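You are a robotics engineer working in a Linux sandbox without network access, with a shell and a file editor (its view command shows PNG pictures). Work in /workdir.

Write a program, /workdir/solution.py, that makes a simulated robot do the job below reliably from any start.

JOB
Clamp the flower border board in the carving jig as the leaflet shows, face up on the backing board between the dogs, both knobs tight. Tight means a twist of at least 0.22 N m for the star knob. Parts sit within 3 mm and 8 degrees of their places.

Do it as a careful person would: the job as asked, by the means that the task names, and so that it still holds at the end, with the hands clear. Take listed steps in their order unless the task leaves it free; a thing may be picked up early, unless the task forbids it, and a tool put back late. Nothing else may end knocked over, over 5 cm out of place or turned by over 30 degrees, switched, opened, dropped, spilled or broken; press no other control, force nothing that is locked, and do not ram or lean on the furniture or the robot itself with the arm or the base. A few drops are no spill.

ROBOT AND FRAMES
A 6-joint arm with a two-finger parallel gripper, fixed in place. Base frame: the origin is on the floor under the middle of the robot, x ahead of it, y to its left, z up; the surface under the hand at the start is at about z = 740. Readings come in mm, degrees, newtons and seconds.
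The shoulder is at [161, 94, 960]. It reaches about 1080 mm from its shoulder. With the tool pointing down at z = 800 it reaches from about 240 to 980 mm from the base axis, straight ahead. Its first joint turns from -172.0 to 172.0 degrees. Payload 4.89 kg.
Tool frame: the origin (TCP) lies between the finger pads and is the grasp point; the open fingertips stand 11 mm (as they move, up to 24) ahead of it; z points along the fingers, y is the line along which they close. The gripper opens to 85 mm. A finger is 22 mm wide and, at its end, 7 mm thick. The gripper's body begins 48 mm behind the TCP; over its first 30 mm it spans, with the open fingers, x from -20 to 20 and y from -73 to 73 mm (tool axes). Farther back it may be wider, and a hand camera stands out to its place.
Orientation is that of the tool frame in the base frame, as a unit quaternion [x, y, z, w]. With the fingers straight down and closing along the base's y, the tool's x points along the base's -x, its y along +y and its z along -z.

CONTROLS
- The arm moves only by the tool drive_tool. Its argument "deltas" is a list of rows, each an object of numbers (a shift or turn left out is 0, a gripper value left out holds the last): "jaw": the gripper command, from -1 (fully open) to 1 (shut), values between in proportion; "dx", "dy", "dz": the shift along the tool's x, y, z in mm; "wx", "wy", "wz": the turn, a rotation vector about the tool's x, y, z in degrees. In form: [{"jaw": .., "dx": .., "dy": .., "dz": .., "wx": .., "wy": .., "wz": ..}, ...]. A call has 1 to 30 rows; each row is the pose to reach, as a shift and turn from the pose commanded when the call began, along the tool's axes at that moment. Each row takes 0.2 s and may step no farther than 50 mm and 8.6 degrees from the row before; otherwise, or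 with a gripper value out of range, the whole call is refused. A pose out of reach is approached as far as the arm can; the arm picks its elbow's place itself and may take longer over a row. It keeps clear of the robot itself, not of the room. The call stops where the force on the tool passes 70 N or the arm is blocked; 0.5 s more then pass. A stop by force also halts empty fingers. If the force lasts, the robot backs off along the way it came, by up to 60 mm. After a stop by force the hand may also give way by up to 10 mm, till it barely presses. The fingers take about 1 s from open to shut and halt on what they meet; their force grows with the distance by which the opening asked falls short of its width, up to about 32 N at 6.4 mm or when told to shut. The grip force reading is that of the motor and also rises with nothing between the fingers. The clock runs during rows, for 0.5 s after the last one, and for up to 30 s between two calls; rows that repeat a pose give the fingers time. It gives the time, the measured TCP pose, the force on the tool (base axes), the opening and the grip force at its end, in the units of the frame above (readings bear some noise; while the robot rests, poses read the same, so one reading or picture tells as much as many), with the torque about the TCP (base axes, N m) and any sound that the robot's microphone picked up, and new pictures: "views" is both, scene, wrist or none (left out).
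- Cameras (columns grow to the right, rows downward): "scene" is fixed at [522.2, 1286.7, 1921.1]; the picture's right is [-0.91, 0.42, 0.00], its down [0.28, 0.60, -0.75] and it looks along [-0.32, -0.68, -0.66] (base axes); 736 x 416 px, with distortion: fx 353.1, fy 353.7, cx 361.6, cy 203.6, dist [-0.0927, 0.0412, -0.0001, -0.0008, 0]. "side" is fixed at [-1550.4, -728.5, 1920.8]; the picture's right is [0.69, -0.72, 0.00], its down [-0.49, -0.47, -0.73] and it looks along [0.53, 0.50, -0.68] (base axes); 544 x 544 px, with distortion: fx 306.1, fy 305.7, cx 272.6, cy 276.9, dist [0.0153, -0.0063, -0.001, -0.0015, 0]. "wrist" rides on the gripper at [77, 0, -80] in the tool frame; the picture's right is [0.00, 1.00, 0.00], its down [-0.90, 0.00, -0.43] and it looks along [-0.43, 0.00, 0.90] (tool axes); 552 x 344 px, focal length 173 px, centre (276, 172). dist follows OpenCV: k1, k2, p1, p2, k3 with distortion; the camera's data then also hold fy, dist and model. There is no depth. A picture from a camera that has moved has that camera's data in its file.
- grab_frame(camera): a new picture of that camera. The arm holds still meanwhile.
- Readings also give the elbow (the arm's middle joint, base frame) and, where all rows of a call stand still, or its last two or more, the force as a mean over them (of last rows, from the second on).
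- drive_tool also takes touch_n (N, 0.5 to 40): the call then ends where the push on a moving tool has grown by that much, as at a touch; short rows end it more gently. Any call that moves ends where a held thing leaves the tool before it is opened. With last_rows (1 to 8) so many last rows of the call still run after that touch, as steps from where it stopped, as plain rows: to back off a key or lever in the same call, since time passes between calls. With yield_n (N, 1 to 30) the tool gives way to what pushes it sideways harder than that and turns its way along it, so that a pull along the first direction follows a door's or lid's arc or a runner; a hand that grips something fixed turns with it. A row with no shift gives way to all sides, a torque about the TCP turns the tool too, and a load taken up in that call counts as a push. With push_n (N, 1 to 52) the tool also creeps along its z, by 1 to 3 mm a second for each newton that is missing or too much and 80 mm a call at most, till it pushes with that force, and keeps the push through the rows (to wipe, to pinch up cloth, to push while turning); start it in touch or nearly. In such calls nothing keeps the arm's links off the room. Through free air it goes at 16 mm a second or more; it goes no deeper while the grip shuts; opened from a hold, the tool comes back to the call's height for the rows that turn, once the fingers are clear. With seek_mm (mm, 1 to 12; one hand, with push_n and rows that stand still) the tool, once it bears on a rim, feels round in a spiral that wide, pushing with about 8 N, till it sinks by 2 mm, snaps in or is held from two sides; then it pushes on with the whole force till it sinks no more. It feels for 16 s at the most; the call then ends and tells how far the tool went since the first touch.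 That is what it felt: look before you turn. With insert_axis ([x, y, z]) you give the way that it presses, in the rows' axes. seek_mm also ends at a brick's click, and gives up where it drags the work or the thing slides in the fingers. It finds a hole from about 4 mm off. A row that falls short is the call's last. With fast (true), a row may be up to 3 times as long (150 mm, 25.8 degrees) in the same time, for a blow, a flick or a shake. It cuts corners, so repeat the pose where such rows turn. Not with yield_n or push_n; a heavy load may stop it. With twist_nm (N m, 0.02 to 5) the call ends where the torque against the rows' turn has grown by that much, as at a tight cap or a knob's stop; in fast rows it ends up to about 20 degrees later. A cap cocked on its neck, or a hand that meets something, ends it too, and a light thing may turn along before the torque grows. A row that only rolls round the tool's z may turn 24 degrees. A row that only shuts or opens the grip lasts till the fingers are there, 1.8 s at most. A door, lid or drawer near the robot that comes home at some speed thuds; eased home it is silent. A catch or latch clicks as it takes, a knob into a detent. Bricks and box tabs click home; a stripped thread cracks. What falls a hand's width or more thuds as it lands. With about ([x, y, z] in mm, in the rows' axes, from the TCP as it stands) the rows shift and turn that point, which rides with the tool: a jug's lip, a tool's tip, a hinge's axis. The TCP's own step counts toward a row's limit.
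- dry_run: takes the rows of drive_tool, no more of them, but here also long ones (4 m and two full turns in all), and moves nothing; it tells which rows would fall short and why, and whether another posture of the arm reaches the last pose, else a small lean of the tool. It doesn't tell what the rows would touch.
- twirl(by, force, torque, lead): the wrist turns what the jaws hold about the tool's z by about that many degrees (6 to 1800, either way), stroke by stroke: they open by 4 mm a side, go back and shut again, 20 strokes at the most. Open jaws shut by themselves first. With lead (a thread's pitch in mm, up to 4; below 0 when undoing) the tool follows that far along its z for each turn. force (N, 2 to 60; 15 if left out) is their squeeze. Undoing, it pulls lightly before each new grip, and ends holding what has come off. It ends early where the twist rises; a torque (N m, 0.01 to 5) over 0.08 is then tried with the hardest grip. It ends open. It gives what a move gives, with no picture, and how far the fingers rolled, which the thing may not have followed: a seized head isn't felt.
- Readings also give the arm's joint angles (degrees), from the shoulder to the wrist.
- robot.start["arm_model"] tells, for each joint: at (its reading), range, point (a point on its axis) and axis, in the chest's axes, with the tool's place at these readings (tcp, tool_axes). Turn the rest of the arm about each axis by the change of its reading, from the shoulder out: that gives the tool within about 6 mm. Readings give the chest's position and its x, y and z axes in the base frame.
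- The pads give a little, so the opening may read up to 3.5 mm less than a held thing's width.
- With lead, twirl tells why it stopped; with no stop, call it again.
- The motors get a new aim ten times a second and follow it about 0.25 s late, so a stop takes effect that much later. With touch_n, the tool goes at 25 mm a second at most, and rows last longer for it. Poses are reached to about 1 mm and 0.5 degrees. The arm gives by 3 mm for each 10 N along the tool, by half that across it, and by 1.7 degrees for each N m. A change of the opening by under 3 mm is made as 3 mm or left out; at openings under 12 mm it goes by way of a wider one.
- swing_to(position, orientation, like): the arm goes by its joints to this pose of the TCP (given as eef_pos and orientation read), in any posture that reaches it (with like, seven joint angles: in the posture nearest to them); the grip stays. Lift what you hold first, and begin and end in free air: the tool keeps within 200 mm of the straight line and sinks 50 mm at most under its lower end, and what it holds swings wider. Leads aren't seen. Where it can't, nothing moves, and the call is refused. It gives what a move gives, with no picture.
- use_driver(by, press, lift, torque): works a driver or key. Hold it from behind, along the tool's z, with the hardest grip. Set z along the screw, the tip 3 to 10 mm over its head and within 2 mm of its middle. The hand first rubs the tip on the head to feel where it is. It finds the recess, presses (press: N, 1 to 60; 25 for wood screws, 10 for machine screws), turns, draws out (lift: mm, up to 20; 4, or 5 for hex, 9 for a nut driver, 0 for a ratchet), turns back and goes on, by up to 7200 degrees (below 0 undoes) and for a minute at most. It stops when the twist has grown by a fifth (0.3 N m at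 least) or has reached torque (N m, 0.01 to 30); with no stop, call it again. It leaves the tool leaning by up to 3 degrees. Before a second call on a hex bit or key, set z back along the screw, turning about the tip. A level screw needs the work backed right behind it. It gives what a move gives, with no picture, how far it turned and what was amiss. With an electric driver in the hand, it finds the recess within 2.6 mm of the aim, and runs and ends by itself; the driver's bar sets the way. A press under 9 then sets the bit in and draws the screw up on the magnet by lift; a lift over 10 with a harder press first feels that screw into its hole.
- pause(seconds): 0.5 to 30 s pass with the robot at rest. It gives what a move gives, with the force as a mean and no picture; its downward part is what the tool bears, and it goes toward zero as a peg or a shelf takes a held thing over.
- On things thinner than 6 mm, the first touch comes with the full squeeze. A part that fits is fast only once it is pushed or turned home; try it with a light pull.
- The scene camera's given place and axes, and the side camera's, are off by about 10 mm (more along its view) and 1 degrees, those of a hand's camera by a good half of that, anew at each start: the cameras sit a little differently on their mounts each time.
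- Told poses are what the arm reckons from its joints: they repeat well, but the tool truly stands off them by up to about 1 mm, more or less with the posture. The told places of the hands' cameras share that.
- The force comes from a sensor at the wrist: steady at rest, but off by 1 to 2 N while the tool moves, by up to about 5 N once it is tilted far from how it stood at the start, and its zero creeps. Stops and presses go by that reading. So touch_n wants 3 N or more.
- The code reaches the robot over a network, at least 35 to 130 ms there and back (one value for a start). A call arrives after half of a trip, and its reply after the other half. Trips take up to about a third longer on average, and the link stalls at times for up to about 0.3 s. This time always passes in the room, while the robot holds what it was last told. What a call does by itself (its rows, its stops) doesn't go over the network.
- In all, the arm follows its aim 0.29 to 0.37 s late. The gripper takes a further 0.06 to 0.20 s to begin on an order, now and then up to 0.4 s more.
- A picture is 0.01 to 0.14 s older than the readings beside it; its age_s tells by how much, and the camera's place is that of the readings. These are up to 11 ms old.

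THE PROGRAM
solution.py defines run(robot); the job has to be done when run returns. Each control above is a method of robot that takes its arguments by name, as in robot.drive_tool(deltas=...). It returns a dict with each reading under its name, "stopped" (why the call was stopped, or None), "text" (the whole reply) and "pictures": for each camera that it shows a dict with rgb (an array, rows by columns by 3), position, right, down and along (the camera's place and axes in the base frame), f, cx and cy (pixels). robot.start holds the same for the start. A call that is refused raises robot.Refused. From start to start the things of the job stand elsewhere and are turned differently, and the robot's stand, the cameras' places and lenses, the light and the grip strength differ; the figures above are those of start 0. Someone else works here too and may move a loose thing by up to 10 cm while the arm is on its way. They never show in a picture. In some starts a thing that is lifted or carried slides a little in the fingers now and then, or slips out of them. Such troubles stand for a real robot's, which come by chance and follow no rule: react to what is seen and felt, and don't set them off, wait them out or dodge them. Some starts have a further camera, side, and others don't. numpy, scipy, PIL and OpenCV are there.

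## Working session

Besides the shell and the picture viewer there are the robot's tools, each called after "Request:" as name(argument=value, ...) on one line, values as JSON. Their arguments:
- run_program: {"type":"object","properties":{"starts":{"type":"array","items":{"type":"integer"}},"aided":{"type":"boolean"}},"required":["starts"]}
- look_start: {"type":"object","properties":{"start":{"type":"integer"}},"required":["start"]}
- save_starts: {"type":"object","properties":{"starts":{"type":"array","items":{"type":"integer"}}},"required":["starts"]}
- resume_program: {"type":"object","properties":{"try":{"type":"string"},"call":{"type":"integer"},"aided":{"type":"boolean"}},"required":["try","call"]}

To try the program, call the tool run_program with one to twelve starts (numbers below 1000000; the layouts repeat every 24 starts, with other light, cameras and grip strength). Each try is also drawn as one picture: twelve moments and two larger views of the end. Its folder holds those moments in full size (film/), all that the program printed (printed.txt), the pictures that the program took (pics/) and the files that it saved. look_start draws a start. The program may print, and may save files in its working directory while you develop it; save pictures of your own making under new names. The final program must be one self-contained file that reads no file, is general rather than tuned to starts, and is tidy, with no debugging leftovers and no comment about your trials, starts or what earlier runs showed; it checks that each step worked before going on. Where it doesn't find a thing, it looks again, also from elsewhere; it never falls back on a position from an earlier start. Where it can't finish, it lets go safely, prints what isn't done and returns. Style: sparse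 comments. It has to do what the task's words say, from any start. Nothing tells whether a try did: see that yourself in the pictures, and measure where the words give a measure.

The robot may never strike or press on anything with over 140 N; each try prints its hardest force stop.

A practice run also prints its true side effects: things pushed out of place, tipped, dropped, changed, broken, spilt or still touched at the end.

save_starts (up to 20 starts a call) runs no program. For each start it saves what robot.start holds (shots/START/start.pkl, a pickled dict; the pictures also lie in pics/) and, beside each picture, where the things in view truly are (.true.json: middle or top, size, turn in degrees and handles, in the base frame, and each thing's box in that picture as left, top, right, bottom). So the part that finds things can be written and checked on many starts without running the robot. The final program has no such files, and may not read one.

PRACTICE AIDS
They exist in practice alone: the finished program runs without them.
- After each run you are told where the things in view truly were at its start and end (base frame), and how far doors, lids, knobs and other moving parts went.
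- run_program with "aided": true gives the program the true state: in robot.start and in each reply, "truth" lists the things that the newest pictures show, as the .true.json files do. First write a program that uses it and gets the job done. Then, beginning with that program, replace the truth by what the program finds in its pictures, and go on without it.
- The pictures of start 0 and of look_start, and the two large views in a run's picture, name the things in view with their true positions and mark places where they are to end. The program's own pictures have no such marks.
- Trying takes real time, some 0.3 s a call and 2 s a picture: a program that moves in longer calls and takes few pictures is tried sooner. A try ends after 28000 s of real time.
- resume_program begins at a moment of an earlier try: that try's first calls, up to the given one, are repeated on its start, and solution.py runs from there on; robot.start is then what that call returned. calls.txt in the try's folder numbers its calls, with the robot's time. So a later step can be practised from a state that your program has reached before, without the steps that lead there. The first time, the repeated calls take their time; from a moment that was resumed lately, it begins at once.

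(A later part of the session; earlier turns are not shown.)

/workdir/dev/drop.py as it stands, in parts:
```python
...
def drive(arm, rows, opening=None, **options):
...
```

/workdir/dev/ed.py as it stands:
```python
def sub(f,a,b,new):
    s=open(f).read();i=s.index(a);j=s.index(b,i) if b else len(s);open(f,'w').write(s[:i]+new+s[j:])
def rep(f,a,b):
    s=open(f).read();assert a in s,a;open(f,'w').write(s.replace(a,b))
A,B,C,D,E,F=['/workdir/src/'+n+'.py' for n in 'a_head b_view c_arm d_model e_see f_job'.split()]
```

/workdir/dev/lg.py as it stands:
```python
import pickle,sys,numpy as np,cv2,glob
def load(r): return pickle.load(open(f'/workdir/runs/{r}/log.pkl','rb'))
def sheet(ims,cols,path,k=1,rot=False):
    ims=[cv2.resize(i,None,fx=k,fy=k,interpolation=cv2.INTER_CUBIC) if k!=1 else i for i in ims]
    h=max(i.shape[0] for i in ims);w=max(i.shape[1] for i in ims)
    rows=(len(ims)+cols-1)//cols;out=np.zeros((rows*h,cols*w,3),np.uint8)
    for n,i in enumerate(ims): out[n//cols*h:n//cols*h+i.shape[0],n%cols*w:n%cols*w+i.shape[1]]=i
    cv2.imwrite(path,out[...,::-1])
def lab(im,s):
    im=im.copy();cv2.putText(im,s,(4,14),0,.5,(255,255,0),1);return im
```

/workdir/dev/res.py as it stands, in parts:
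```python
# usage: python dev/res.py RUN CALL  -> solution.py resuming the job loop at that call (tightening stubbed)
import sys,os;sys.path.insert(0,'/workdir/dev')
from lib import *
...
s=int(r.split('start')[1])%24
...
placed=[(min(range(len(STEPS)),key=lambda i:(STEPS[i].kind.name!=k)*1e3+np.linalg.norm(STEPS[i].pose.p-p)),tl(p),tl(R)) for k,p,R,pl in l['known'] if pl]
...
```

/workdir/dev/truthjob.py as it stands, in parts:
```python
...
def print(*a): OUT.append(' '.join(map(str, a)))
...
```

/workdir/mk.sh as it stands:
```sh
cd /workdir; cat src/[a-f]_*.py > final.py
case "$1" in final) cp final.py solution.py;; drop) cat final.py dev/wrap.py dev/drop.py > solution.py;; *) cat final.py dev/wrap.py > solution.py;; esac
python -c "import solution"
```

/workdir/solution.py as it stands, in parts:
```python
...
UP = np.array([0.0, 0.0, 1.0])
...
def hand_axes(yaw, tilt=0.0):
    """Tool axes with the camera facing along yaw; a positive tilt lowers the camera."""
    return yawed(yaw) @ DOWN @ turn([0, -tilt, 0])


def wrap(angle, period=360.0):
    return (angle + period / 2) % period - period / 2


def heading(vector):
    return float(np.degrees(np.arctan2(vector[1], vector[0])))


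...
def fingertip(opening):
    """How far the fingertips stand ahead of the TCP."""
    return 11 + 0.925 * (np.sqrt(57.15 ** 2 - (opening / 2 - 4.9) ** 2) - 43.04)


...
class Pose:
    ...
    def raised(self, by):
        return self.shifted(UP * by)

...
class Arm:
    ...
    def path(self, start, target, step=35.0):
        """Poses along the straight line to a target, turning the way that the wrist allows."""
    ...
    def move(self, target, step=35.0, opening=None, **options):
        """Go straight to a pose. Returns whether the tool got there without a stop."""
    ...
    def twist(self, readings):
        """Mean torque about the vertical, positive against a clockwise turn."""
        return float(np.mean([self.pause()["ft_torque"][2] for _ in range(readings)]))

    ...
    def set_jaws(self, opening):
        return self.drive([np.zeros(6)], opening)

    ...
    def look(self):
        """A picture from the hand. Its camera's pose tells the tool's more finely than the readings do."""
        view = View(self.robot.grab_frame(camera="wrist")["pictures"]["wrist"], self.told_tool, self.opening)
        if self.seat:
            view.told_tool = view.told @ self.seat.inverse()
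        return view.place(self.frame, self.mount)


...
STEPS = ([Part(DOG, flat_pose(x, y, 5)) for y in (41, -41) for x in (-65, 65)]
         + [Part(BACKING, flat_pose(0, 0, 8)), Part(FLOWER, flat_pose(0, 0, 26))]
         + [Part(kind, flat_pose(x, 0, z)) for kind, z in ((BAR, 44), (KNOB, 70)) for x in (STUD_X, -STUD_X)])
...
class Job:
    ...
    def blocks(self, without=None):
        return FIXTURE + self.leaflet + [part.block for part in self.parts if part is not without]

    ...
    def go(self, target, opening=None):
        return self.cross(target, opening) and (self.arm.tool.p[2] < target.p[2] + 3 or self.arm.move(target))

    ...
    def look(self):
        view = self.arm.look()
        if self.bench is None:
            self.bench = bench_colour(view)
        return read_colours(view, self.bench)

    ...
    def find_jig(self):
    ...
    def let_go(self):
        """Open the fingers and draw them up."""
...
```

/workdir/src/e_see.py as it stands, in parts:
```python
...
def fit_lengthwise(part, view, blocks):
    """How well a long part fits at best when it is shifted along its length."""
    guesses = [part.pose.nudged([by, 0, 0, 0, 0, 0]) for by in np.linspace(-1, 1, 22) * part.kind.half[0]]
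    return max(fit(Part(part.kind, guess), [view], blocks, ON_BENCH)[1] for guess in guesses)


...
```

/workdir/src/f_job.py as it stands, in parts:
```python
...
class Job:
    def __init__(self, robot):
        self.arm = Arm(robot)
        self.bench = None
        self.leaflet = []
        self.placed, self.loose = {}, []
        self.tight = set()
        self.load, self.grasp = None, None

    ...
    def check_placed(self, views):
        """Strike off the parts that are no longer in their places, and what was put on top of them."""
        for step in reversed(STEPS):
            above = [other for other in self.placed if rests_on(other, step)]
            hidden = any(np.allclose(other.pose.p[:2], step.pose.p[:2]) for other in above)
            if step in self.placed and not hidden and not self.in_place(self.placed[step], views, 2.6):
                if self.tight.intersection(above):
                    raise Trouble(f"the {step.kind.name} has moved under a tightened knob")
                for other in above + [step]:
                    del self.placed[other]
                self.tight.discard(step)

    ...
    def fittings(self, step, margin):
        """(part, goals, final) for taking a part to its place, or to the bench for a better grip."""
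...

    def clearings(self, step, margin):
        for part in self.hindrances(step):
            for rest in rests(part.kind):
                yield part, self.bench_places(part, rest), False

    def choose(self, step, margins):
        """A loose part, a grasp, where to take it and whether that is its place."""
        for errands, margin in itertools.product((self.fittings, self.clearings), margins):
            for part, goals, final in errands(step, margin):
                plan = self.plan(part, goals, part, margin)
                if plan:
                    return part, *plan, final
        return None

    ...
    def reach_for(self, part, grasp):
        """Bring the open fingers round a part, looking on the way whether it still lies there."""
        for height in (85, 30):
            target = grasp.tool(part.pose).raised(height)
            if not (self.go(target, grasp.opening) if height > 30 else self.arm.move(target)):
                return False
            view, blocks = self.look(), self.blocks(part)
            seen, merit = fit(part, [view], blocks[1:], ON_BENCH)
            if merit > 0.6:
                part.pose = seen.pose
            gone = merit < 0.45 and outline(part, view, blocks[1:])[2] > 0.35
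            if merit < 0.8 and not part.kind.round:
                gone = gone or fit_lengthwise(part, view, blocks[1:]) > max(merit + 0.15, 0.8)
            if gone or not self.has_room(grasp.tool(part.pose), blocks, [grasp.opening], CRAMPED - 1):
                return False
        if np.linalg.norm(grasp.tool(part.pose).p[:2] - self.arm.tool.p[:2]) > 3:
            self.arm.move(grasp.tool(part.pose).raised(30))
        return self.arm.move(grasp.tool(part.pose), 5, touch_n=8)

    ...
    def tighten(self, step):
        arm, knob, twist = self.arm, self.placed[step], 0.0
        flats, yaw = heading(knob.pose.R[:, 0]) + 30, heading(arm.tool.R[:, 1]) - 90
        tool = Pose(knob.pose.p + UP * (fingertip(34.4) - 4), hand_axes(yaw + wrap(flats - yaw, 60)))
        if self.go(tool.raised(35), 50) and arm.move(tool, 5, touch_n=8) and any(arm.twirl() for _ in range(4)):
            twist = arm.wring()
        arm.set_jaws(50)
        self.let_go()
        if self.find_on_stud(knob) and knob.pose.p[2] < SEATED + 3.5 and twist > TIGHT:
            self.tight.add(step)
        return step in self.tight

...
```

```bash
cd /workdir; python - <<'E'
import sys; sys.path.insert(0,'/workdir/dev')
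from ed import *
rep(F,'''            if merit < 0.8 and not part.kind.round:
                gone = gone or fit_lengthwise(part, view, blocks[1:]) > max(merit + 0.15, 0.8)
''','''            if merit < 0.9 and not part.kind.round:
                gone = gone or fit_lengthwise(part, view, blocks[1:]) > max(merit + 0.1, 0.8)
''')
E
sh mk.sh final; python - <<'E'
import ast,re
src=open('/workdir/solution.py').read();t=ast.parse(src)
names=[n.name for n in ast.walk(t) if isinstance(n,(ast.FunctionDef,ast.ClassDef))]
for n in t.body:
    if isinstance(n,ast.Assign):
        names+=[x.id for g in n.targets for x in ast.walk(g) if isinstance(x,ast.Name)]
    if isinstance(n,(ast.Import,ast.ImportFrom)): names+=[a.asname or a.name for a in n.names]
print('unused',[n for n in set(names) if len(re.findall(r'\b'+n+r'\b',src))<2])
for f in ast.walk(t):
    if isinstance(f,ast.FunctionDef):
        st={x.id for x in ast.walk(f) if isinstance(x,ast.Name) and isinstance(x.ctx,ast.Store)}|{a.arg for a in f.args.args}
        ld={x.id for x in ast.walk(f) if isinstance(x,ast.Name) and isinstance(x.ctx,ast.Load)}
        if st-ld-{'_','self'}: print(f.name,st-ld-{'_','self'})
print(max(map(len,src.split('\n'))),len(src.split('\n')))
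E
grep -n '#' solution.py | grep -v -- '-----'; grep -n 'open(\|print(\|truth\|pickle' solution.py
```

```text
unused ['__call__', '__matmul__']
clearings {'margin'}
120 1389
671:# Lit and shaded colour of each material, as shades relative to the bench.
910:# Views as x, y, z, yaw and tilt of the tool.
948:    # Moving about
1011:    # Finding things
1122:    # Planning
1201:    # Handling
1266:        # A load that has slid in the fingers bears early. Feeling round then would lever a dog out of its hole.
1325:                # Dogs at the outer side of their holes leave the boards the most room.
1384:        print("The flower border board is clamped and both knobs are tight.")
1387:        print(f"Stopped: {trouble}. Not done: {undone or 'seating the board'}.")
```

View /workdir/runs/047_start221/film.png

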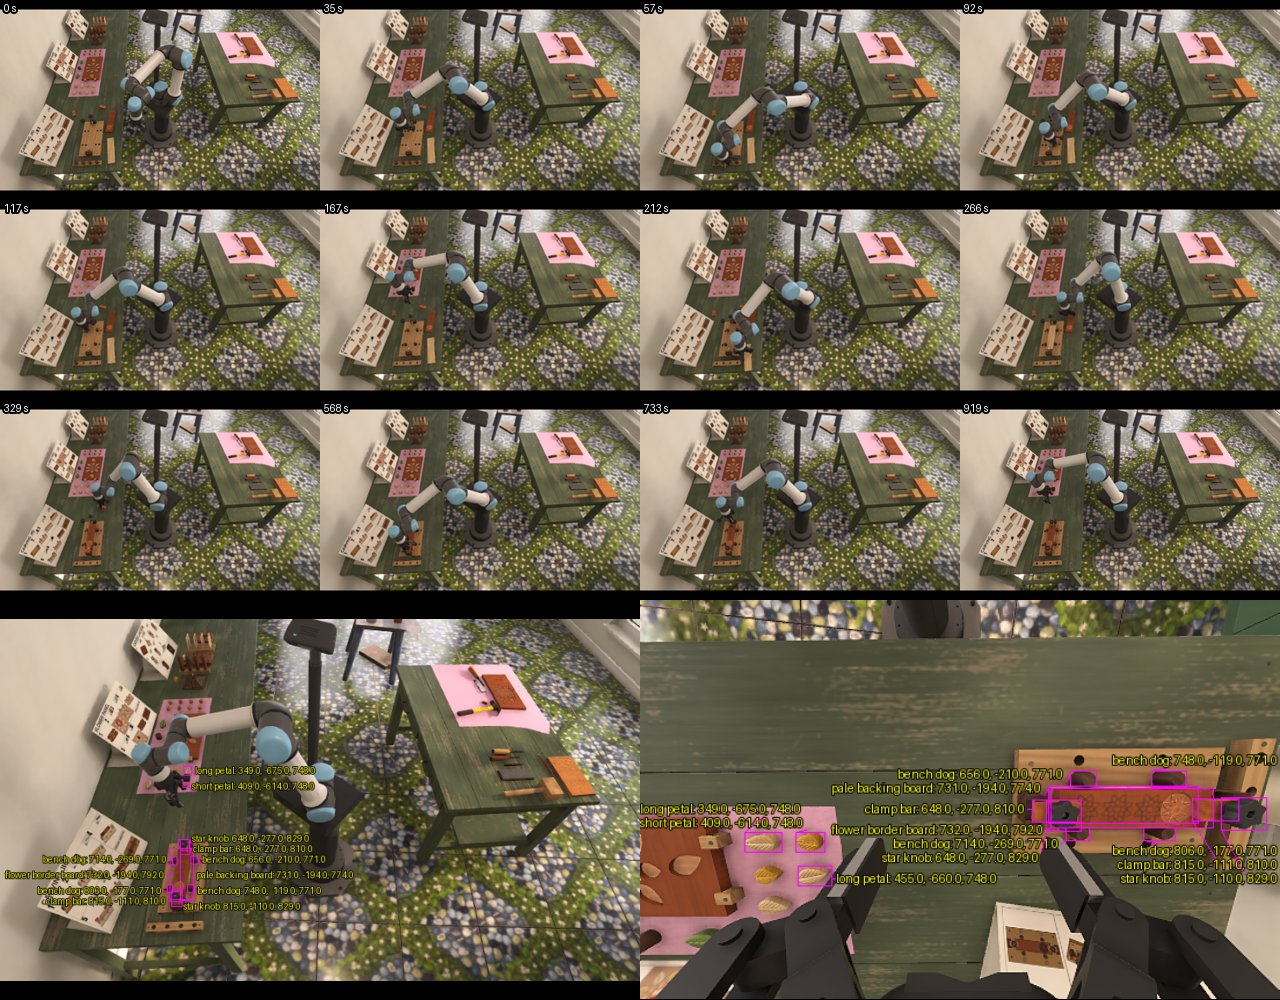

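```bash
cd /workdir; python - <<'E'
import sys; sys.path.insert(0,'/workdir/dev')
from ed import *
rep(F,'''    def clearings(self, step, margin):''','''    def clearings(self, step):''')
rep(F,'''        for errands, margin in itertools.product((self.fittings, self.clearings), margins):
            for part, goals, final in errands(step, margin):
''','''        for clearing, margin in itertools.product((False, True), margins):
            for part, goals, final in self.clearings(step) if clearing else self.fittings(step, margin):
''')
rep(F,'''        self.tight = set()
''','''        self.tight = {}
''')
rep(F,'''if self.tight.intersection(above):''','''if any(other in self.tight for other in above):''')
rep(F,'''self.tight.discard(step)''','''self.tight.pop(step, None)''')
rep(F,'''self.tight.add(step)''','''self.tight[step] = twist''')
rep(F,'''        print("The flower border board is clamped and both knobs are tight.")
''','''        twists = " and ".join(f"{twist:.2f}" for twist in job.tight.values())
        print(f"The flower border board is clamped. The knobs took {twists} N m.")
''')
E
grep -n 'tight\b' src/f_job.py dev/*.py | cut -c1-140; cat dev/res.py; tail -5 runs/047_start220/calls.txt | cut -c1-150
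```

```text
src/f_job.py:33:        self.tight = {}
src/f_job.py:204:                if any(other in self.tight for other in above):
src/f_job.py:208:                self.tight.pop(step, None)
src/f_job.py:457:            self.tight[step] = twist
src/f_job.py:458:        return step in self.tight
src/f_job.py:461:        return [step for step in STEPS if step not in (self.tight if step.kind is KNOB else self.placed)]
src/f_job.py:486:        twists = " and ".join(f"{twist:.2f}" for twist in job.tight.values())
dev/drop.py:21:def skip(s, step): s.tight.add(step); return True
dev/res.py:25:        if STEPS[i].kind is KNOB: s.tight.add(STEPS[i])
# usage: python dev/res.py RUN CALL  -> solution.py resuming the job loop at that call (tightening stubbed)
import sys,os;sys.path.insert(0,'/workdir/dev')
from lib import *
r,n=sys.argv[1],int(sys.argv[2]);L=load(r);l=[x for x in L if x['n']>n][0]
s=int(r.split('start')[1])%24
st=pickle.load(open(f'/workdir/runs/{r}/start.pkl','rb')) if os.path.exists(f'/workdir/runs/{r}/start.pkl') else pickle.load(open(f'/workdir/shots/{s}/start.pkl','rb'))
tl=lambda x:np.asarray(x).tolist()
extra={k:(st[k] if k!='arm_model' else {a:tl(b) for a,b in st[k].items()}) for k in ('arm_model','chest position','chest axes')}
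placed=[(min(range(len(STEPS)),key=lambda i:(STEPS[i].kind.name!=k)*1e3+np.linalg.norm(STEPS[i].pose.p-p)),tl(p),tl(R)) for k,p,R,pl in l['known'] if pl]
S=[q for q in L if q['tag'] in('measure_jig','find_jig')]
x=np.linalg.lstsq(np.concatenate([np.c_[q['tool'][1],np.eye(3)] for q in S]),np.concatenate([np.array(q['pic']['position'])-q['tool'][0] for q in S]),rcond=None)[0]
seat=Pose(x[:3],Rotation.from_matrix([q['tool'][1].T@raw(q).told.R for q in S]).mean().as_matrix())
os.system('cd /workdir; sh mk.sh drop')
open('/workdir/solution.py','a').write(f'''
DROP = dict.fromkeys(DROP, 0)
Arm.drive = _drive
_ainit = Arm.__init__
def ainit(s, robot):
    robot.start = dict(robot.start, **{extra!r}); _ainit(s, robot)
Arm.__init__ = ainit
def fj(s):
    s.arm.frame = Pose(np.array({tl(l['frame'][0])}), np.array({tl(l['frame'][1])})); s.arm.mount = np.array({tl(l['mount'])}); s.bench = np.array({tl(l['bench'])}); s.arm.seat = Pose(np.array({tl(seat.p)}), np.array({tl(seat.R)})); s.arm.bias = np.array({tl(x[3:])})
    for i, p, R in {placed!r}:
        s.placed[STEPS[i]] = Part(STEPS[i].kind, Pose(np.array(p), np.array(R)))
        if STEPS[i].kind is KNOB: s.tight.add(STEPS[i])
Job.find_jig = fj
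Job.measure_jig = lambda s: None
''')
print(len(placed),'placed')
347 818.5 s drive_tool
348 820.6 s drive_tool
349 820.7 s grab_frame
350 823.6 s drive_tool
351 823.7 s grab_frame
```

```bash
cd /workdir; sed -i 's/s.tight.add(step)/s.tight[step] = 0.0/' dev/drop.py; sed -i 's/s.tight.add(STEPS\[i\])/s.tight[STEPS[i]] = 0.0/' dev/res.py; python dev/res.py 047_start220 350; cat >> solution.py <<'E'
def work(s):
    s.find_jig(); arm = s.arm
    for step in STEPS[-2:]:
        knob = s.placed[step]
        flats, yaw = heading(knob.pose.R[:, 0]) + 30, heading(arm.tool.R[:, 1]) - 90
        tool = Pose(knob.pose.p + UP * (fingertip(34.4) - 4), hand_axes(yaw + wrap(flats - yaw, 60)))
        s.go(tool.raised(35), 50); arm.move(tool, 5, touch_n=8)
        idle = arm.twist(3); arm.set_jaws(0); out = []
        for i in range(9):
            arm.look()
            ky = [t['yaw'] for t in arm.robot.truth if t['name'] == 'star knob' and np.linalg.norm(np.array(t['centre'])[:2] - arm.frame(knob.pose.p)[:2]) < 10]
            out.append('%.2f@%s' % (arm.twist(6) - idle, ky[0] if ky else '?'))
            arm.drive([[0, 0, 0, 0, 0, 2.0]] * 2)
        print(step.pose.p[0], *out)
        arm.set_jaws(50); s.let_go()
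Job.work = work
E
```

```text
10 placed
```

Request:
resume_program(try="047_start220", call=351, aided=true)

```text
start 220: the program ran to its end; ended at 994 s after 160 calls; force stops 0; side effects: none; picture: runs/048_start220/film.png
truly, at the start (base frame, mm): pale backing board middle [775.0, 40.0, 748.0], turned 59.0 degrees; flower border board middle [593.0, -153.0, 750.0], turned -122.0 degrees; bench dog middle [906.0, 11.0, 771.0], turned 45.0 degrees; bench dog middle [944.0, -28.0, 771.0], turned 45.0 degrees; bench dog middle [982.0, -66.0, 771.0], turned 45.0 degrees; bench dog middle [1020.0, -104.0, 771.0], turned 45.0 degrees; clamp bar middle [566.0, -412.0, 748.0], turned -56.0 degrees; clamp bar middle [884.0, -313.0, 748.0], turned 175.0 degrees; star knob middle [650.0, -340.0, 751.0], turned 14.0 degrees; star knob middle [835.0, -383.0, 751.0], turned -53.0 degrees
truly, at the end (base frame, mm): pale backing board middle [802.0, -194.0, 774.0], turned 45.0 degrees; flower border board middle [803.0, -193.0, 792.0], turned -135.0 degrees; bench dog middle [819.0, -118.0, 771.0], turned 45.0 degrees; bench dog middle [726.0, -211.0, 771.0], turned 46.0 degrees; bench dog middle [785.0, -269.0, 771.0], turned 45.0 degrees; bench dog middle [877.0, -177.0, 771.0], turned 45.0 degrees; clamp bar middle [718.0, -277.0, 810.0], turned -135.0 degrees; clamp bar middle [886.0, -110.0, 810.0], turned -135.0 degrees; star knob middle [718.0, -277.0, 829.0], turned 12.0 degrees; star knob middle [885.0, -110.0, 829.0], turned -108.0 degrees; carving jig leaflet middle [1001.0, -460.0, 873.0], turned -141.0 degrees; short petal middle [480.0, -614.0, 748.0], turned -143.0 degrees
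118.0 0.11@-96.0 0.32@-96.0 0.53@-97.0 0.52@-99.0 0.59@-101.0 0.58@-102.0 0.54@-104.0 0.56@-105.0 0.57@-106.0
-118.0 -0.02@25.0 0.33@24.0 0.57@23.0 0.52@22.0 0.60@20.0 0.57@18.0 0.56@17.0 0.58@15.0 0.58@14.0
The flower border board is clamped. The knobs took 0.00 and 0.00 N m.
```

```bash
cd /workdir; sh mk.sh final; rm -rf src_bak7; cp -r src src_bak7; md5sum solution.py final.py; tail -14 solution.py; awk 'length>120' solution.py | wc -l
```

```text
261f02e04a7d44ac592408f6c39a999d  solution.py
261f02e04a7d44ac592408f6c39a999d  final.py
                    break
            self.survey(after_mishap=not done)


def run(robot):
    job = Job(robot)
    try:
        job.work()
        twists = " and ".join(f"{twist:.2f}" for twist in job.tight.values())
        print(f"The flower border board is clamped. The knobs took {twists} N m.")
    except (Trouble, robot.Refused) as trouble:
        undone = ", ".join(step.kind.name for step in job.open_steps())
        print(f"Stopped: {trouble}. Not done: {undone or 'seating the board'}.")
        job.put_aside()
0
```

Request:
run_program(starts=[1008,1009,1010,1011,1012,1013,1014,1015,1016,1017,1018,1019])

```text
start 1008: the program ran to its end; ended at 892 s after 389 calls; force stops 0; side effects: none; picture: runs/049_start1008/film.png
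truly, at the start (base frame, mm): pale backing board middle [709.0, -13.0, 748.0], turned -138.0 degrees; flower border board middle [526.0, -169.0, 750.0], turned -128.0 degrees; bench dog middle [870.0, 46.0, 771.0], turned 45.0 degrees; bench dog middle [909.0, 8.0, 771.0], turned 45.0 degrees; bench dog middle [947.0, -30.0, 771.0], turned 45.0 degrees; bench dog middle [985.0, -69.0, 771.0], turned 45.0 degrees; clamp bar middle [656.0, -409.0, 748.0], turned 165.0 degrees; clamp bar middle [493.0, -393.0, 748.0], turned 51.0 degrees; star knob middle [568.0, -276.0, 751.0], turned 140.0 degrees; star knob middle [785.0, -336.0, 751.0], turned 80.0 degrees
truly, at the end (base frame, mm): pale backing board middle [766.0, -159.0, 774.0], turned -135.0 degrees; flower border board middle [767.0, -157.0, 792.0], turned -135.0 degrees; bench dog middle [783.0, -84.0, 771.0], turned 46.0 degrees; bench dog middle [691.0, -175.0, 771.0], turned 46.0 degrees; bench dog middle [749.0, -234.0, 771.0], turned 45.0 degrees; bench dog middle [842.0, -142.0, 771.0], turned 46.0 degrees; clamp bar middle [850.0, -76.0, 810.0], turned -135.0 degrees; clamp bar middle [683.0, -242.0, 810.0], turned 45.0 degrees; star knob middle [683.0, -242.0, 829.0], turned 147.0 degrees; star knob middle [850.0, -75.0, 829.0], turned 90.0 degrees; short petal middle [445.0, -579.0, 748.0], turned -143.0 degrees; long petal middle [491.0, -625.0, 748.0], turned 57.0 degrees; carving jig leaflet middle [953.0, -404.0, 873.0], turned -128.0 degrees; short petal middle [537.0, -671.0, 748.0], turned -124.0 degrees; long petal middle [385.0, -639.0, 748.0], turned -137.0 degrees
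The flower border board is clamped. The knobs took 0.38 and 0.37 N m.

start 1009: the program ran to its end; ended at 964 s after 450 calls; force stops 0; side effects: none; picture: runs/049_start1009/film.png
truly, at the start (base frame, mm): pale backing board middle [683.0, 35.0, 748.0], turned -133.0 degrees; flower border board middle [457.0, -225.0, 750.0], turned -136.0 degrees; bench dog middle [800.0, 46.0, 771.0], turned 45.0 degrees; bench dog middle [838.0, 8.0, 771.0], turned 45.0 degrees; bench dog middle [876.0, -30.0, 771.0], turned 45.0 degrees; bench dog middle [914.0, -69.0, 771.0], turned 45.0 degrees; clamp bar middle [761.0, -340.0, 748.0], turned 113.0 degrees; clamp bar middle [520.0, -355.0, 748.0], turned 135.0 degrees; star knob middle [600.0, -324.0, 751.0], turned 67.0 degrees; star knob middle [677.0, -436.0, 751.0], turned 57.0 degrees
truly, at the end (base frame, mm): pale backing board middle [697.0, -158.0, 774.0], turned -135.0 degrees; flower border board middle [697.0, -158.0, 792.0], turned -135.0 degrees; bench dog middle [712.0, -83.0, 771.0], turned 45.0 degrees; bench dog middle [620.0, -175.0, 771.0], turned 45.0 degrees; bench dog middle [679.0, -234.0, 771.0], turned 45.0 degrees; bench dog middle [771.0, -141.0, 771.0], turned 45.0 degrees; clamp bar middle [780.0, -74.0, 810.0], turned 45.0 degrees; clamp bar middle [613.0, -243.0, 810.0], turned -135.0 degrees; star knob middle [779.0, -75.0, 829.0], turned 5.0 degrees; star knob middle [612.0, -242.0, 829.0], turned 21.0 degrees; short petal middle [374.0, -579.0, 748.0], turned -143.0 degrees; long petal middle [420.0, -625.0, 748.0], turned 57.0 degrees; short petal middle [466.0, -671.0, 748.0], turned -124.0 degrees; carving jig leaflet middle [905.0, -429.0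, 873.0], turned -135.0 degrees; long petal middle [314.0, -639.0, 748.0], turned -137.0 degrees
The flower border board is clamped. The knobs took 0.39 and 0.39 N m.

start 1010: the program ran to its end; ended at 841 s after 380 calls; force stops 0; side effects: none; picture: runs/049_start1010/film.png
truly, at the start (base frame, mm): pale backing board middle [582.0, 53.0, 748.0], turned -140.0 degrees; flower border board middle [435.0, -171.0, 750.0], turned -130.0 degrees; bench dog middle [729.0, 46.0, 771.0], turned 45.0 degrees; bench dog middle [767.0, 8.0, 771.0], turned 45.0 degrees; bench dog middle [805.0, -31.0, 771.0], turned 45.0 degrees; bench dog middle [844.0, -69.0, 771.0], turned 45.0 degrees; clamp bar middle [376.0, -403.0, 748.0], turned 68.0 degrees; clamp bar middle [433.0, -296.0, 748.0], turned -72.0 degrees; star knob middle [523.0, -327.0, 751.0], turned 47.0 degrees; star knob middle [571.0, -392.0, 751.0], turned 68.0 degrees
truly, at the end (base frame, mm): pale backing board middle [625.0, -159.0, 774.0], turned -135.0 degrees; flower border board middle [625.0, -159.0, 792.0], turned -135.0 degrees; bench dog middle [642.0, -84.0, 771.0], turned 46.0 degrees; bench dog middle [550.0, -175.0, 771.0], turned 45.0 degrees; bench dog middle [608.0, -234.0, 771.0], turned 45.0 degrees; bench dog middle [700.0, -142.0, 771.0], turned 45.0 degrees; clamp bar middle [542.0, -242.0, 810.0], turned 45.0 degrees; clamp bar middle [709.0, -75.0, 810.0], turned -135.0 degrees; star knob middle [708.0, -75.0, 829.0], turned 14.0 degrees; star knob middle [542.0, -242.0, 829.0], turned 7.0 degrees; short petal middle [303.0, -579.0, 748.0], turned -143.0 degrees; long petal middle [349.0, -625.0, 748.0], turned 57.0 degrees; carving jig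 leaflet middle [795.0, -428.0, 873.0], turned -131.0 degrees; short petal middle [395.0, -671.0, 748.0], turned -124.0 degrees; long petal middle [243.0, -639.0, 748.0], turned -137.0 degrees
The flower border board is clamped. The knobs took 0.37 and 0.42 N m.

start 1011: the program ran to its end; ended at 868 s after 392 calls; force stops 0; side effects: none; picture: runs/049_start1011/film.png
truly, at the start (base frame, mm): pale backing board middle [731.0, 47.0, 748.0], turned -147.0 degrees; flower border board middle [526.0, -211.0, 750.0], turned -131.0 degrees; bench dog middle [870.0, 46.0, 771.0], turned 45.0 degrees; bench dog middle [909.0, 8.0, 771.0], turned 45.0 degrees; bench dog middle [947.0, -30.0, 771.0], turned 45.0 degrees; bench dog middle [985.0, -69.0, 771.0], turned 45.0 degrees; clamp bar middle [760.0, -353.0, 748.0], turned -175.0 degrees; clamp bar middle [914.0, -205.0, 748.0], turned 24.0 degrees; star knob middle [585.0, -270.0, 751.0], turned 62.0 degrees; star knob middle [648.0, -382.0, 751.0], turned 41.0 degrees
truly, at the end (base frame, mm): pale backing board middle [766.0, -159.0, 774.0], turned -135.0 degrees; flower border board middle [766.0, -158.0, 792.0], turned -135.0 degrees; bench dog middle [783.0, -83.0, 771.0], turned 46.0 degrees; bench dog middle [691.0, -175.0, 771.0], turned 45.0 degrees; bench dog middle [749.0, -234.0, 771.0], turned 45.0 degrees; bench dog middle [842.0, -142.0, 771.0], turned 45.0 degrees; clamp bar middle [684.0, -241.0, 810.0], turned -135.0 degrees; clamp bar middle [850.0, -75.0, 810.0], turned 45.0 degrees; star knob middle [850.0, -75.0, 829.0], turned 14.0 degrees; star knob middle [683.0, -242.0, 829.0], turned 3.0 degrees; short petal middle [445.0, -579.0, 748.0],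 turned -143.0 degrees; long petal middle [491.0, -625.0, 748.0], turned 57.0 degrees; short petal middle [537.0, -671.0, 748.0], turned -124.0 degrees; carving jig leaflet middle [954.0, -451.0, 873.0], turned -154.0 degrees; long petal middle [385.0, -639.0, 748.0], turned -137.0 degrees
The flower border board is clamped. The knobs took 0.38 and 0.44 N m.

start 1012: the program ran to its end; ended at 791 s after 345 calls; force stops 0; side effects: none; picture: runs/049_start1012/film.png
truly, at the start (base frame, mm): pale backing board middle [775.0, 40.0, 748.0], turned 59.0 degrees; flower border board middle [593.0, -153.0, 750.0], turned -122.0 degrees; bench dog middle [906.0, 10.0, 771.0], turned 45.0 degrees; bench dog middle [944.0, -28.0, 771.0], turned 45.0 degrees; bench dog middle [982.0, -66.0, 771.0], turned 45.0 degrees; bench dog middle [1020.0, -104.0, 771.0], turned 45.0 degrees; clamp bar middle [566.0, -412.0, 748.0], turned -56.0 degrees; clamp bar middle [884.0, -313.0, 748.0], turned 175.0 degrees; star knob middle [650.0, -340.0, 751.0], turned 14.0 degrees; star knob middle [834.0, -383.0, 751.0], turned -53.0 degrees
truly, at the end (base frame, mm): pale backing board middle [803.0, -194.0, 774.0], turned 45.0 degrees; flower border board middle [802.0, -194.0, 792.0], turned -135.0 degrees; bench dog middle [818.0, -119.0, 771.0], turned 45.0 degrees; bench dog middle [726.0, -211.0, 771.0], turned 46.0 degrees; bench dog middle [785.0, -269.0, 771.0], turned 45.0 degrees; bench dog middle [877.0, -177.0, 771.0], turned 45.0 degrees; clamp bar middle [719.0, -277.0, 810.0], turned -135.0 degrees; clamp bar middle [885.0, -111.0, 810.0], turned -135.0 degrees; star knob middle [718.0, -277.0, 829.0], turned -34.0 degrees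; star knob middle [885.0, -110.0, 829.0], turned -92.0 degrees; short petal middle [480.0, -615.0, 748.0], turned -143.0 degrees; long petal middle [526.0, -661.0, 748.0], turned 57.0 degrees; short petal middle [572.0, -707.0, 748.0], turned -124.0 degrees; carving jig leaflet middle [1001.0, -460.0, 873.0], turned -141.0 degrees; long petal middle [420.0, -675.0, 748.0], turned -137.0 degrees
The flower border board is clamped. The knobs took 0.37 and 0.37 N m.

start 1013: the program ran to its end; ended at 856 s after 416 calls; force stops 0; side effects: none; picture: runs/049_start1013/film.png
truly, at the start (base frame, mm): pale backing board middle [692.0, 8.0, 748.0], turned -129.0 degrees; flower border board middle [511.0, -202.0, 750.0], turned -141.0 degrees; bench dog middle [835.0, 10.0, 771.0], turned 45.0 degrees; bench dog middle [873.0, -28.0, 771.0], turned 45.0 degrees; bench dog middle [911.0, -66.0, 771.0], turned 45.0 degrees; bench dog middle [950.0, -104.0, 771.0], turned 45.0 degrees; clamp bar middle [692.0, -534.0, 748.0], turned 61.0 degrees; clamp bar middle [459.0, -385.0, 748.0], turned 118.0 degrees; star knob middle [685.0, -401.0, 751.0], turned 15.0 degrees; star knob middle [607.0, -385.0, 751.0], turned 22.0 degrees
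truly, at the end (base frame, mm): pale backing board middle [732.0, -195.0, 774.0], turned -135.0 degrees; flower border board middle [732.0, -194.0, 792.0], turned -136.0 degrees; bench dog middle [748.0, -119.0, 771.0], turned 46.0 degrees; bench dog middle [656.0, -211.0, 771.0], turned 46.0 degrees; bench dog middle [714.0, -269.0, 771.0], turned 45.0 degrees; bench dog middle [806.0, -177.0, 771.0], turned 53.0 degrees; clamp bar middle [815.0, -111.0, 810.0], turned 45.0 degrees; clamp bar middle [647.0, -276.0, 810.0], turned 45.0 degrees; star knob middle [815.0, -111.0, 829.0], turned -52.0 degrees; star knob middle [648.0, -277.0, 829.0], turned -1.0 degrees; short petal middle [409.0, -615.0, 748.0], turned -143.0 degrees; long petal middle [455.0, -661.0, 748.0], turned 57.0 degrees; short petal middle [501.0, -707.0, 748.0], turned -124.0 degrees; long petal middle [349.0, -675.0, 748.0], turned -137.0 degrees
The flower border board is clamped. The knobs took 0.42 and 0.43 N m.

start 1014: the program ran to its end; ended at 816 s after 351 calls; force stops 0; side effects: none; picture: runs/049_start1014/film.png
truly, at the start (base frame, mm): pale backing board middle [702.0, 36.0, 748.0], turned 66.0 degrees; flower border board middle [545.0, -163.0, 750.0], turned 44.0 degrees; bench dog middle [835.0, 10.0, 771.0], turned 45.0 degrees; bench dog middle [873.0, -28.0, 771.0], turned 45.0 degrees; bench dog middle [911.0, -66.0, 771.0], turned 45.0 degrees; bench dog middle [950.0, -104.0, 771.0], turned 45.0 degrees; clamp bar middle [375.0, -316.0, 748.0], turned -40.0 degrees; clamp bar middle [580.0, -348.0, 748.0], turned 15.0 degrees; star knob middle [730.0, -379.0, 751.0], turned 79.0 degrees; star knob middle [549.0, -421.0, 751.0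], turned 75.0 degrees
truly, at the end (base frame, mm): pale backing board middle [732.0, -193.0, 774.0], turned 45.0 degrees; flower border board middle [731.0, -194.0, 792.0], turned -135.0 degrees; bench dog middle [748.0, -119.0, 771.0], turned 45.0 degrees; bench dog middle [656.0, -211.0, 771.0], turned 46.0 degrees; bench dog middle [715.0, -269.0, 771.0], turned 45.0 degrees; bench dog middle [806.0, -177.0, 771.0], turned 45.0 degrees; clamp bar middle [648.0, -277.0, 810.0], turned 45.0 degrees; clamp bar middle [815.0, -111.0, 810.0], turned 45.0 degrees; star knob middle [815.0, -110.0, 829.0], turned 84.0 degrees; star knob middle [648.0, -277.0, 829.0], turned 25.0 degrees; short petal middle [409.0, -615.0, 748.0], turned -143.0 degrees; long petal middle [455.0, -661.0, 748.0], turned 57.0 degrees; short petal middle [501.0, -707.0, 748.0], turned -124.0 degrees; long petal middle [349.0, -675.0, 748.0], turned -137.0 degrees
The flower border board is clamped. The knobs took 0.39 and 0.38 N m.

start 1015: the program ran to its end; ended at 941 s after 412 calls; force stops 0; side effects: none; picture: runs/049_start1015/film.png
truly, at the start (base frame, mm): pale backing board middle [648.0, 24.0, 748.0], turned -125.0 degrees; flower border board middle [505.0, -174.0, 750.0], turned -133.0 degrees; bench dog middle [800.0, 46.0, 771.0], turned 45.0 degrees; bench dog middle [838.0, 8.0, 771.0], turned 45.0 degrees; bench dog middle [876.0, -30.0, 771.0], turned 45.0 degrees; bench dog middle [914.0, -69.0, 771.0], turned 45.0 degrees; clamp bar middle [444.0, -436.0, 748.0], turned 61.0 degrees; clamp bar middle [475.0, -346.0, 748.0], turned -151.0 degrees; star knob middle [566.0, -361.0, 751.0], turned -39.0 degrees; star knob middle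 [620.0, -412.0, 751.0], turned -32.0 degrees
truly, at the end (base frame, mm): pale backing board middle [696.0, -159.0, 774.0], turned -135.0 degrees; flower border board middle [697.0, -158.0, 792.0], turned -135.0 degrees; bench dog middle [713.0, -83.0, 771.0], turned 45.0 degrees; bench dog middle [621.0, -175.0, 771.0], turned 46.0 degrees; bench dog middle [679.0, -234.0, 771.0], turned -93.0 degrees; bench dog middle [771.0, -142.0, 771.0], turned 45.0 degrees; clamp bar middle [613.0, -242.0, 810.0], turned 45.0 degrees; clamp bar middle [779.0, -76.0, 810.0], turned -135.0 degrees; star knob middle [779.0, -75.0, 829.0], turned -45.0 degrees; star knob middle [612.0, -242.0, 829.0], turned -54.0 degrees; carving jig leaflet middle [830.0, -402.0, 873.0], turned -133.0 degrees; short petal middle [374.0, -579.0, 748.0], turned -143.0 degrees; long petal middle [420.0, -625.0, 748.0], turned 57.0 degrees; short petal middle [466.0, -671.0, 748.0], turned -124.0 degrees; long petal middle [314.0, -639.0, 748.0], turned -137.0 degrees
The flower border board is clamped. The knobs took 0.36 and 0.41 N m.

start 1016: the program ran to its end; ended at 863 s after 397 calls; force stops 0; side effects: none; picture: runs/049_start1016/film.png
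truly, at the start (base frame, mm): pale backing board middle [786.0, -58.0, 748.0], turned 29.0 degrees; flower border board middle [556.0, -313.0, 750.0], turned -122.0 degrees; bench dog middle [906.0, -60.0, 771.0], turned 45.0 degrees; bench dog middle [944.0, -98.0, 771.0], turned 45.0 degrees; bench dog middle [982.0, -137.0, 771.0], turned 45.0 degrees; bench dog middle [1020.0, -175.0, 771.0], turned 45.0 degrees; clamp bar middle [656.0, -565.0, 748.0], turned -4.0 degrees; clamp bar middle [576.0, -450.0, 748.0], turned -62.0 degrees; star knob middle [622.0, -405.0, 751.0], turned 22.0 degrees; star knob middle [699.0, -467.0, 751.0], turned 158.0 degrees
truly, at the end (base frame, mm): pale backing board middle [802.0, -264.0, 774.0], turned 45.0 degrees; flower border board middle [803.0, -265.0, 792.0], turned -135.0 degrees; bench dog middle [819.0, -189.0, 771.0], turned 45.0 degrees; bench dog middle [727.0, -281.0, 771.0], turned 45.0 degrees; bench dog middle [785.0, -340.0, 771.0], turned 45.0 degrees; bench dog middle [877.0, -248.0, 771.0], turned 74.0 degrees; clamp bar middle [718.0, -348.0, 810.0], turned 44.0 degrees; clamp bar middle [885.0, -181.0, 810.0], turned -135.0 degrees; star knob middle [718.0, -348.0, 829.0], turned 10.0 degrees; star knob middle [885.0, -181.0, 829.0], turned 129.0 degrees; short petal middle [480.0, -685.0, 748.0], turned -143.0 degrees; carving jig leaflet middle [974.0, -453.0, 873.0], turned -137.0 degrees; long petal middle [526.0, -731.0, 748.0], turned 57.0 degrees; short petal middle [572.0, -777.0, 748.0], turned -124.0 degrees; long petal middle [420.0, -745.0, 748.0], turned -137.0 degrees
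The flower border board is clamped. The knobs took 0.39 and 0.37 N m.

start 1017: the program ran to its end; ended at 802 s after 347 calls; force stops 0; side effects: none; picture: runs/049_start1017/film.png
truly, at the start (base frame, mm): pale backing board middle [709.0, 86.0, 748.0], turned 58.0 degrees; flower border board middle [540.0, -107.0, 750.0], turned -148.0 degrees; bench dog middle [835.0, 81.0, 771.0], turned 45.0 degrees; bench dog middle [873.0, 43.0, 771.0], turned 45.0 degrees; bench dog middle [911.0, 5.0, 771.0], turned 45.0 degrees; bench dog middle [950.0, -33.0, 771.0], turned 45.0 degrees; clamp bar middle [503.0, -366.0, 748.0], turned -56.0 degrees; clamp bar middle [451.0, -264.0, 748.0], turned 137.0 degrees; star knob middle [556.0, -267.0, 751.0], turned 18.0 degrees; star knob middle [662.0, -344.0, 751.0], turned -54.0 degrees
truly, at the end (base frame, mm): pale backing board middle [732.0, -123.0, 774.0], turned 45.0 degrees; flower border board middle [732.0, -123.0, 792.0], turned -135.0 degrees; bench dog middle [748.0, -48.0, 771.0], turned 46.0 degrees; bench dog middle [656.0, -140.0, 771.0], turned 46.0 degrees; bench dog middle [715.0, -198.0, 771.0], turned 46.0 degrees; bench dog middle [807.0, -106.0, 771.0], turned 46.0 degrees; clamp bar middle [648.0, -207.0, 810.0], turned -135.0 degrees; clamp bar middle [813.0, -39.0, 810.0], turned -135.0 degrees; star knob middle [648.0, -206.0, 829.0], turned 27.0 degrees; star knob middle [815.0, -40.0, 829.0], turned -90.0 degrees; short petal middle [409.0, -544.0, 748.0], turned -143.0 degrees; long petal middle [455.0, -590.0, 748.0], turned 57.0 degrees; short petal middle [501.0, -636.0, 748.0], turned -124.0 degrees; long petal middle [349.0, -604.0, 748.0],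 turned -137.0 degrees
The flower border board is clamped. The knobs took 0.37 and 0.37 N m.

start 1018: the program ran to its end; ended at 72 s after 55 calls; force stops 0; side effects: none; picture: runs/049_start1018/film.png
truly, at the start (base frame, mm): pale backing board middle [381.0, -405.0, 748.0], turned -170.0 degrees; flower border board middle [102.0, -401.0, 750.0], turned -169.0 degrees; bench dog middle [498.0, -483.0, 771.0], turned 0.0 degrees; bench dog middle [498.0, -537.0, 771.0], turned 0.0 degrees; bench dog middle [498.0, -591.0, 771.0], turned 0.0 degrees; bench dog middle [498.0, -645.0, 771.0], turned 0.0 degrees; clamp bar middle [42.0, -508.0, 748.0], turned -44.0 degrees; clamp bar middle [303.0, -681.0, 748.0], turned 25.0 degrees; star knob middle [101.0, -605.0, 751.0], turned 74.0 degrees; star knob middle [28.0, -658.0, 751.0], turned -139.0 degrees; short petal middle [-245.0, -754.0, 748.0], turned -169.0 degrees; long petal middle [-245.0, -689.0, 748.0], turned 12.0 degrees; long petal middle [-245.0, -819.0, 748.0], turned 10.0 degrees; long petal middle [-330.0, -754.0, 748.0], turned -3.0 degrees; short petal middle [-245.0, -624.0, 748.0], turned 172.0 degrees; short petal middle [-330.0, -689.0, 748.0], turned 5.0 degrees
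truly, at the end (base frame, mm): pale backing board middle [381.0, -405.0, 748.0], turned -170.0 degrees; flower border board middle [102.0, -401.0, 750.0], turned -169.0 degrees; bench dog middle [498.0, -483.0, 771.0], turned 0.0 degrees; bench dog middle [498.0, -537.0, 771.0], turned 0.0 degrees; bench dog middle [498.0, -591.0, 771.0], turned 0.0 degrees; bench dog middle [498.0, -645.0, 771.0], turned 0.0 degrees; clamp bar middle [42.0, -508.0, 748.0], turned -44.0 degrees; clamp bar middle [303.0, -681.0, 748.0], turned 25.0 degrees; star knob middle [101.0, -605.0, 751.0], turned 74.0 degrees; star knob middle [28.0, -658.0, 751.0], turned -139.0 degrees; short petal middle [-245.0, -754.0, 748.0], turned -169.0 degrees; long petal middle [-245.0, -689.0, 748.0], turned 12.0 degrees; long petal middle [-245.0, -819.0, 748.0], turned 10.0 degrees; short petal middle [-245.0, -624.0, 748.0], turned 172.0 degrees; long petal middle [-330.0, -754.0, 748.0], turned -3.0 degrees; short petal middle [-330.0, -689.0, 748.0], turned 5.0 degrees
Stopped: the carving jig was not found. Not done: bench dog, bench dog, bench dog, bench dog, backing board, flower board, clamp bar, clamp bar, star knob, star knob.

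start 1019: the program ran to its end; ended at 816 s after 379 calls; force stops 0; side effects: none; picture: runs/049_start1019/film.png
truly, at the start (base frame, mm): pale backing board middle [756.0, -21.0, 748.0], turned -124.0 degrees; flower border board middle [564.0, -199.0, 750.0], turned -133.0 degrees; bench dog middle [870.0, -25.0, 771.0], turned 45.0 degrees; bench dog middle [909.0, -63.0, 771.0], turned 45.0 degrees; bench dog middle [947.0, -101.0, 771.0], turned 45.0 degrees; bench dog middle [985.0, -140.0, 771.0], turned 45.0 degrees; clamp bar middle [796.0, -447.0, 748.0], turned -123.0 degrees; clamp bar middle [923.0, -288.0, 748.0], turned 30.0 degrees; star knob middle [628.0, -360.0, 751.0], turned -128.0 degrees; star knob middle [680.0, -470.0, 751.0], turned -112.0 degrees; short petal middle [445.0, -650.0, 748.0], turned -143.0 degrees
truly, at the end (base frame, mm): pale backing board middle [766.0, -229.0, 774.0], turned -135.0 degrees; flower border board middle [766.0, -229.0, 792.0], turned -135.0 degrees; bench dog middle [783.0, -154.0, 771.0], turned 45.0 degrees; bench dog middle [691.0, -246.0, 771.0], turned 34.0 degrees; bench dog middle [750.0, -304.0, 771.0], turned 45.0 degrees; bench dog middle [842.0, -213.0, 771.0], turned 45.0 degrees; clamp bar middle [683.0, -312.0, 810.0], turned -135.0 degrees; clamp bar middle [850.0, -146.0, 810.0], turned 45.0 degrees; star knob middle [850.0, -146.0, 829.0], turned -167.0 degrees; star knob middle [683.0, -313.0, 829.0], turned -172.0 degrees; short petal middle [445.0, -650.0, 748.0], turned -143.0 degrees; long petal middle [491.0, -696.0, 748.0], turned 57.0 degrees; short petal middle [537.0, -742.0, 748.0], turned -124.0 degrees; carving jig leaflet middle [976.0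, -481.0, 873.0], turned -135.0 degrees; long petal middle [385.0, -710.0, 748.0], turned -137.0 degrees
The flower border board is clamped. The knobs took 0.36 and 0.37 N m.
```

```bash
cd /workdir; ls runs/049_start1018/pics | grep png | tr '\n' ' '; cat > /tmp/a.py <<'E'
import sys; sys.path.insert(0,'/workdir/dev')
from lib import *
fs=sorted(glob.glob('/workdir/runs/049_start1018/pics/*.png'))
ims=[lab(cv2.resize(cv2.imread(f)[...,::-1],(414,258),interpolation=cv2.INTER_AREA),os.path.basename(f)) for f in fs[:16]]
sheet(ims,4,'/workdir/v/a.png')
E
python /tmp/a.py
```

```text
000_scene.png 000_side.png 000_wrist.png 017_wrist.png 033_wrist.png 050_wrist.png 
```

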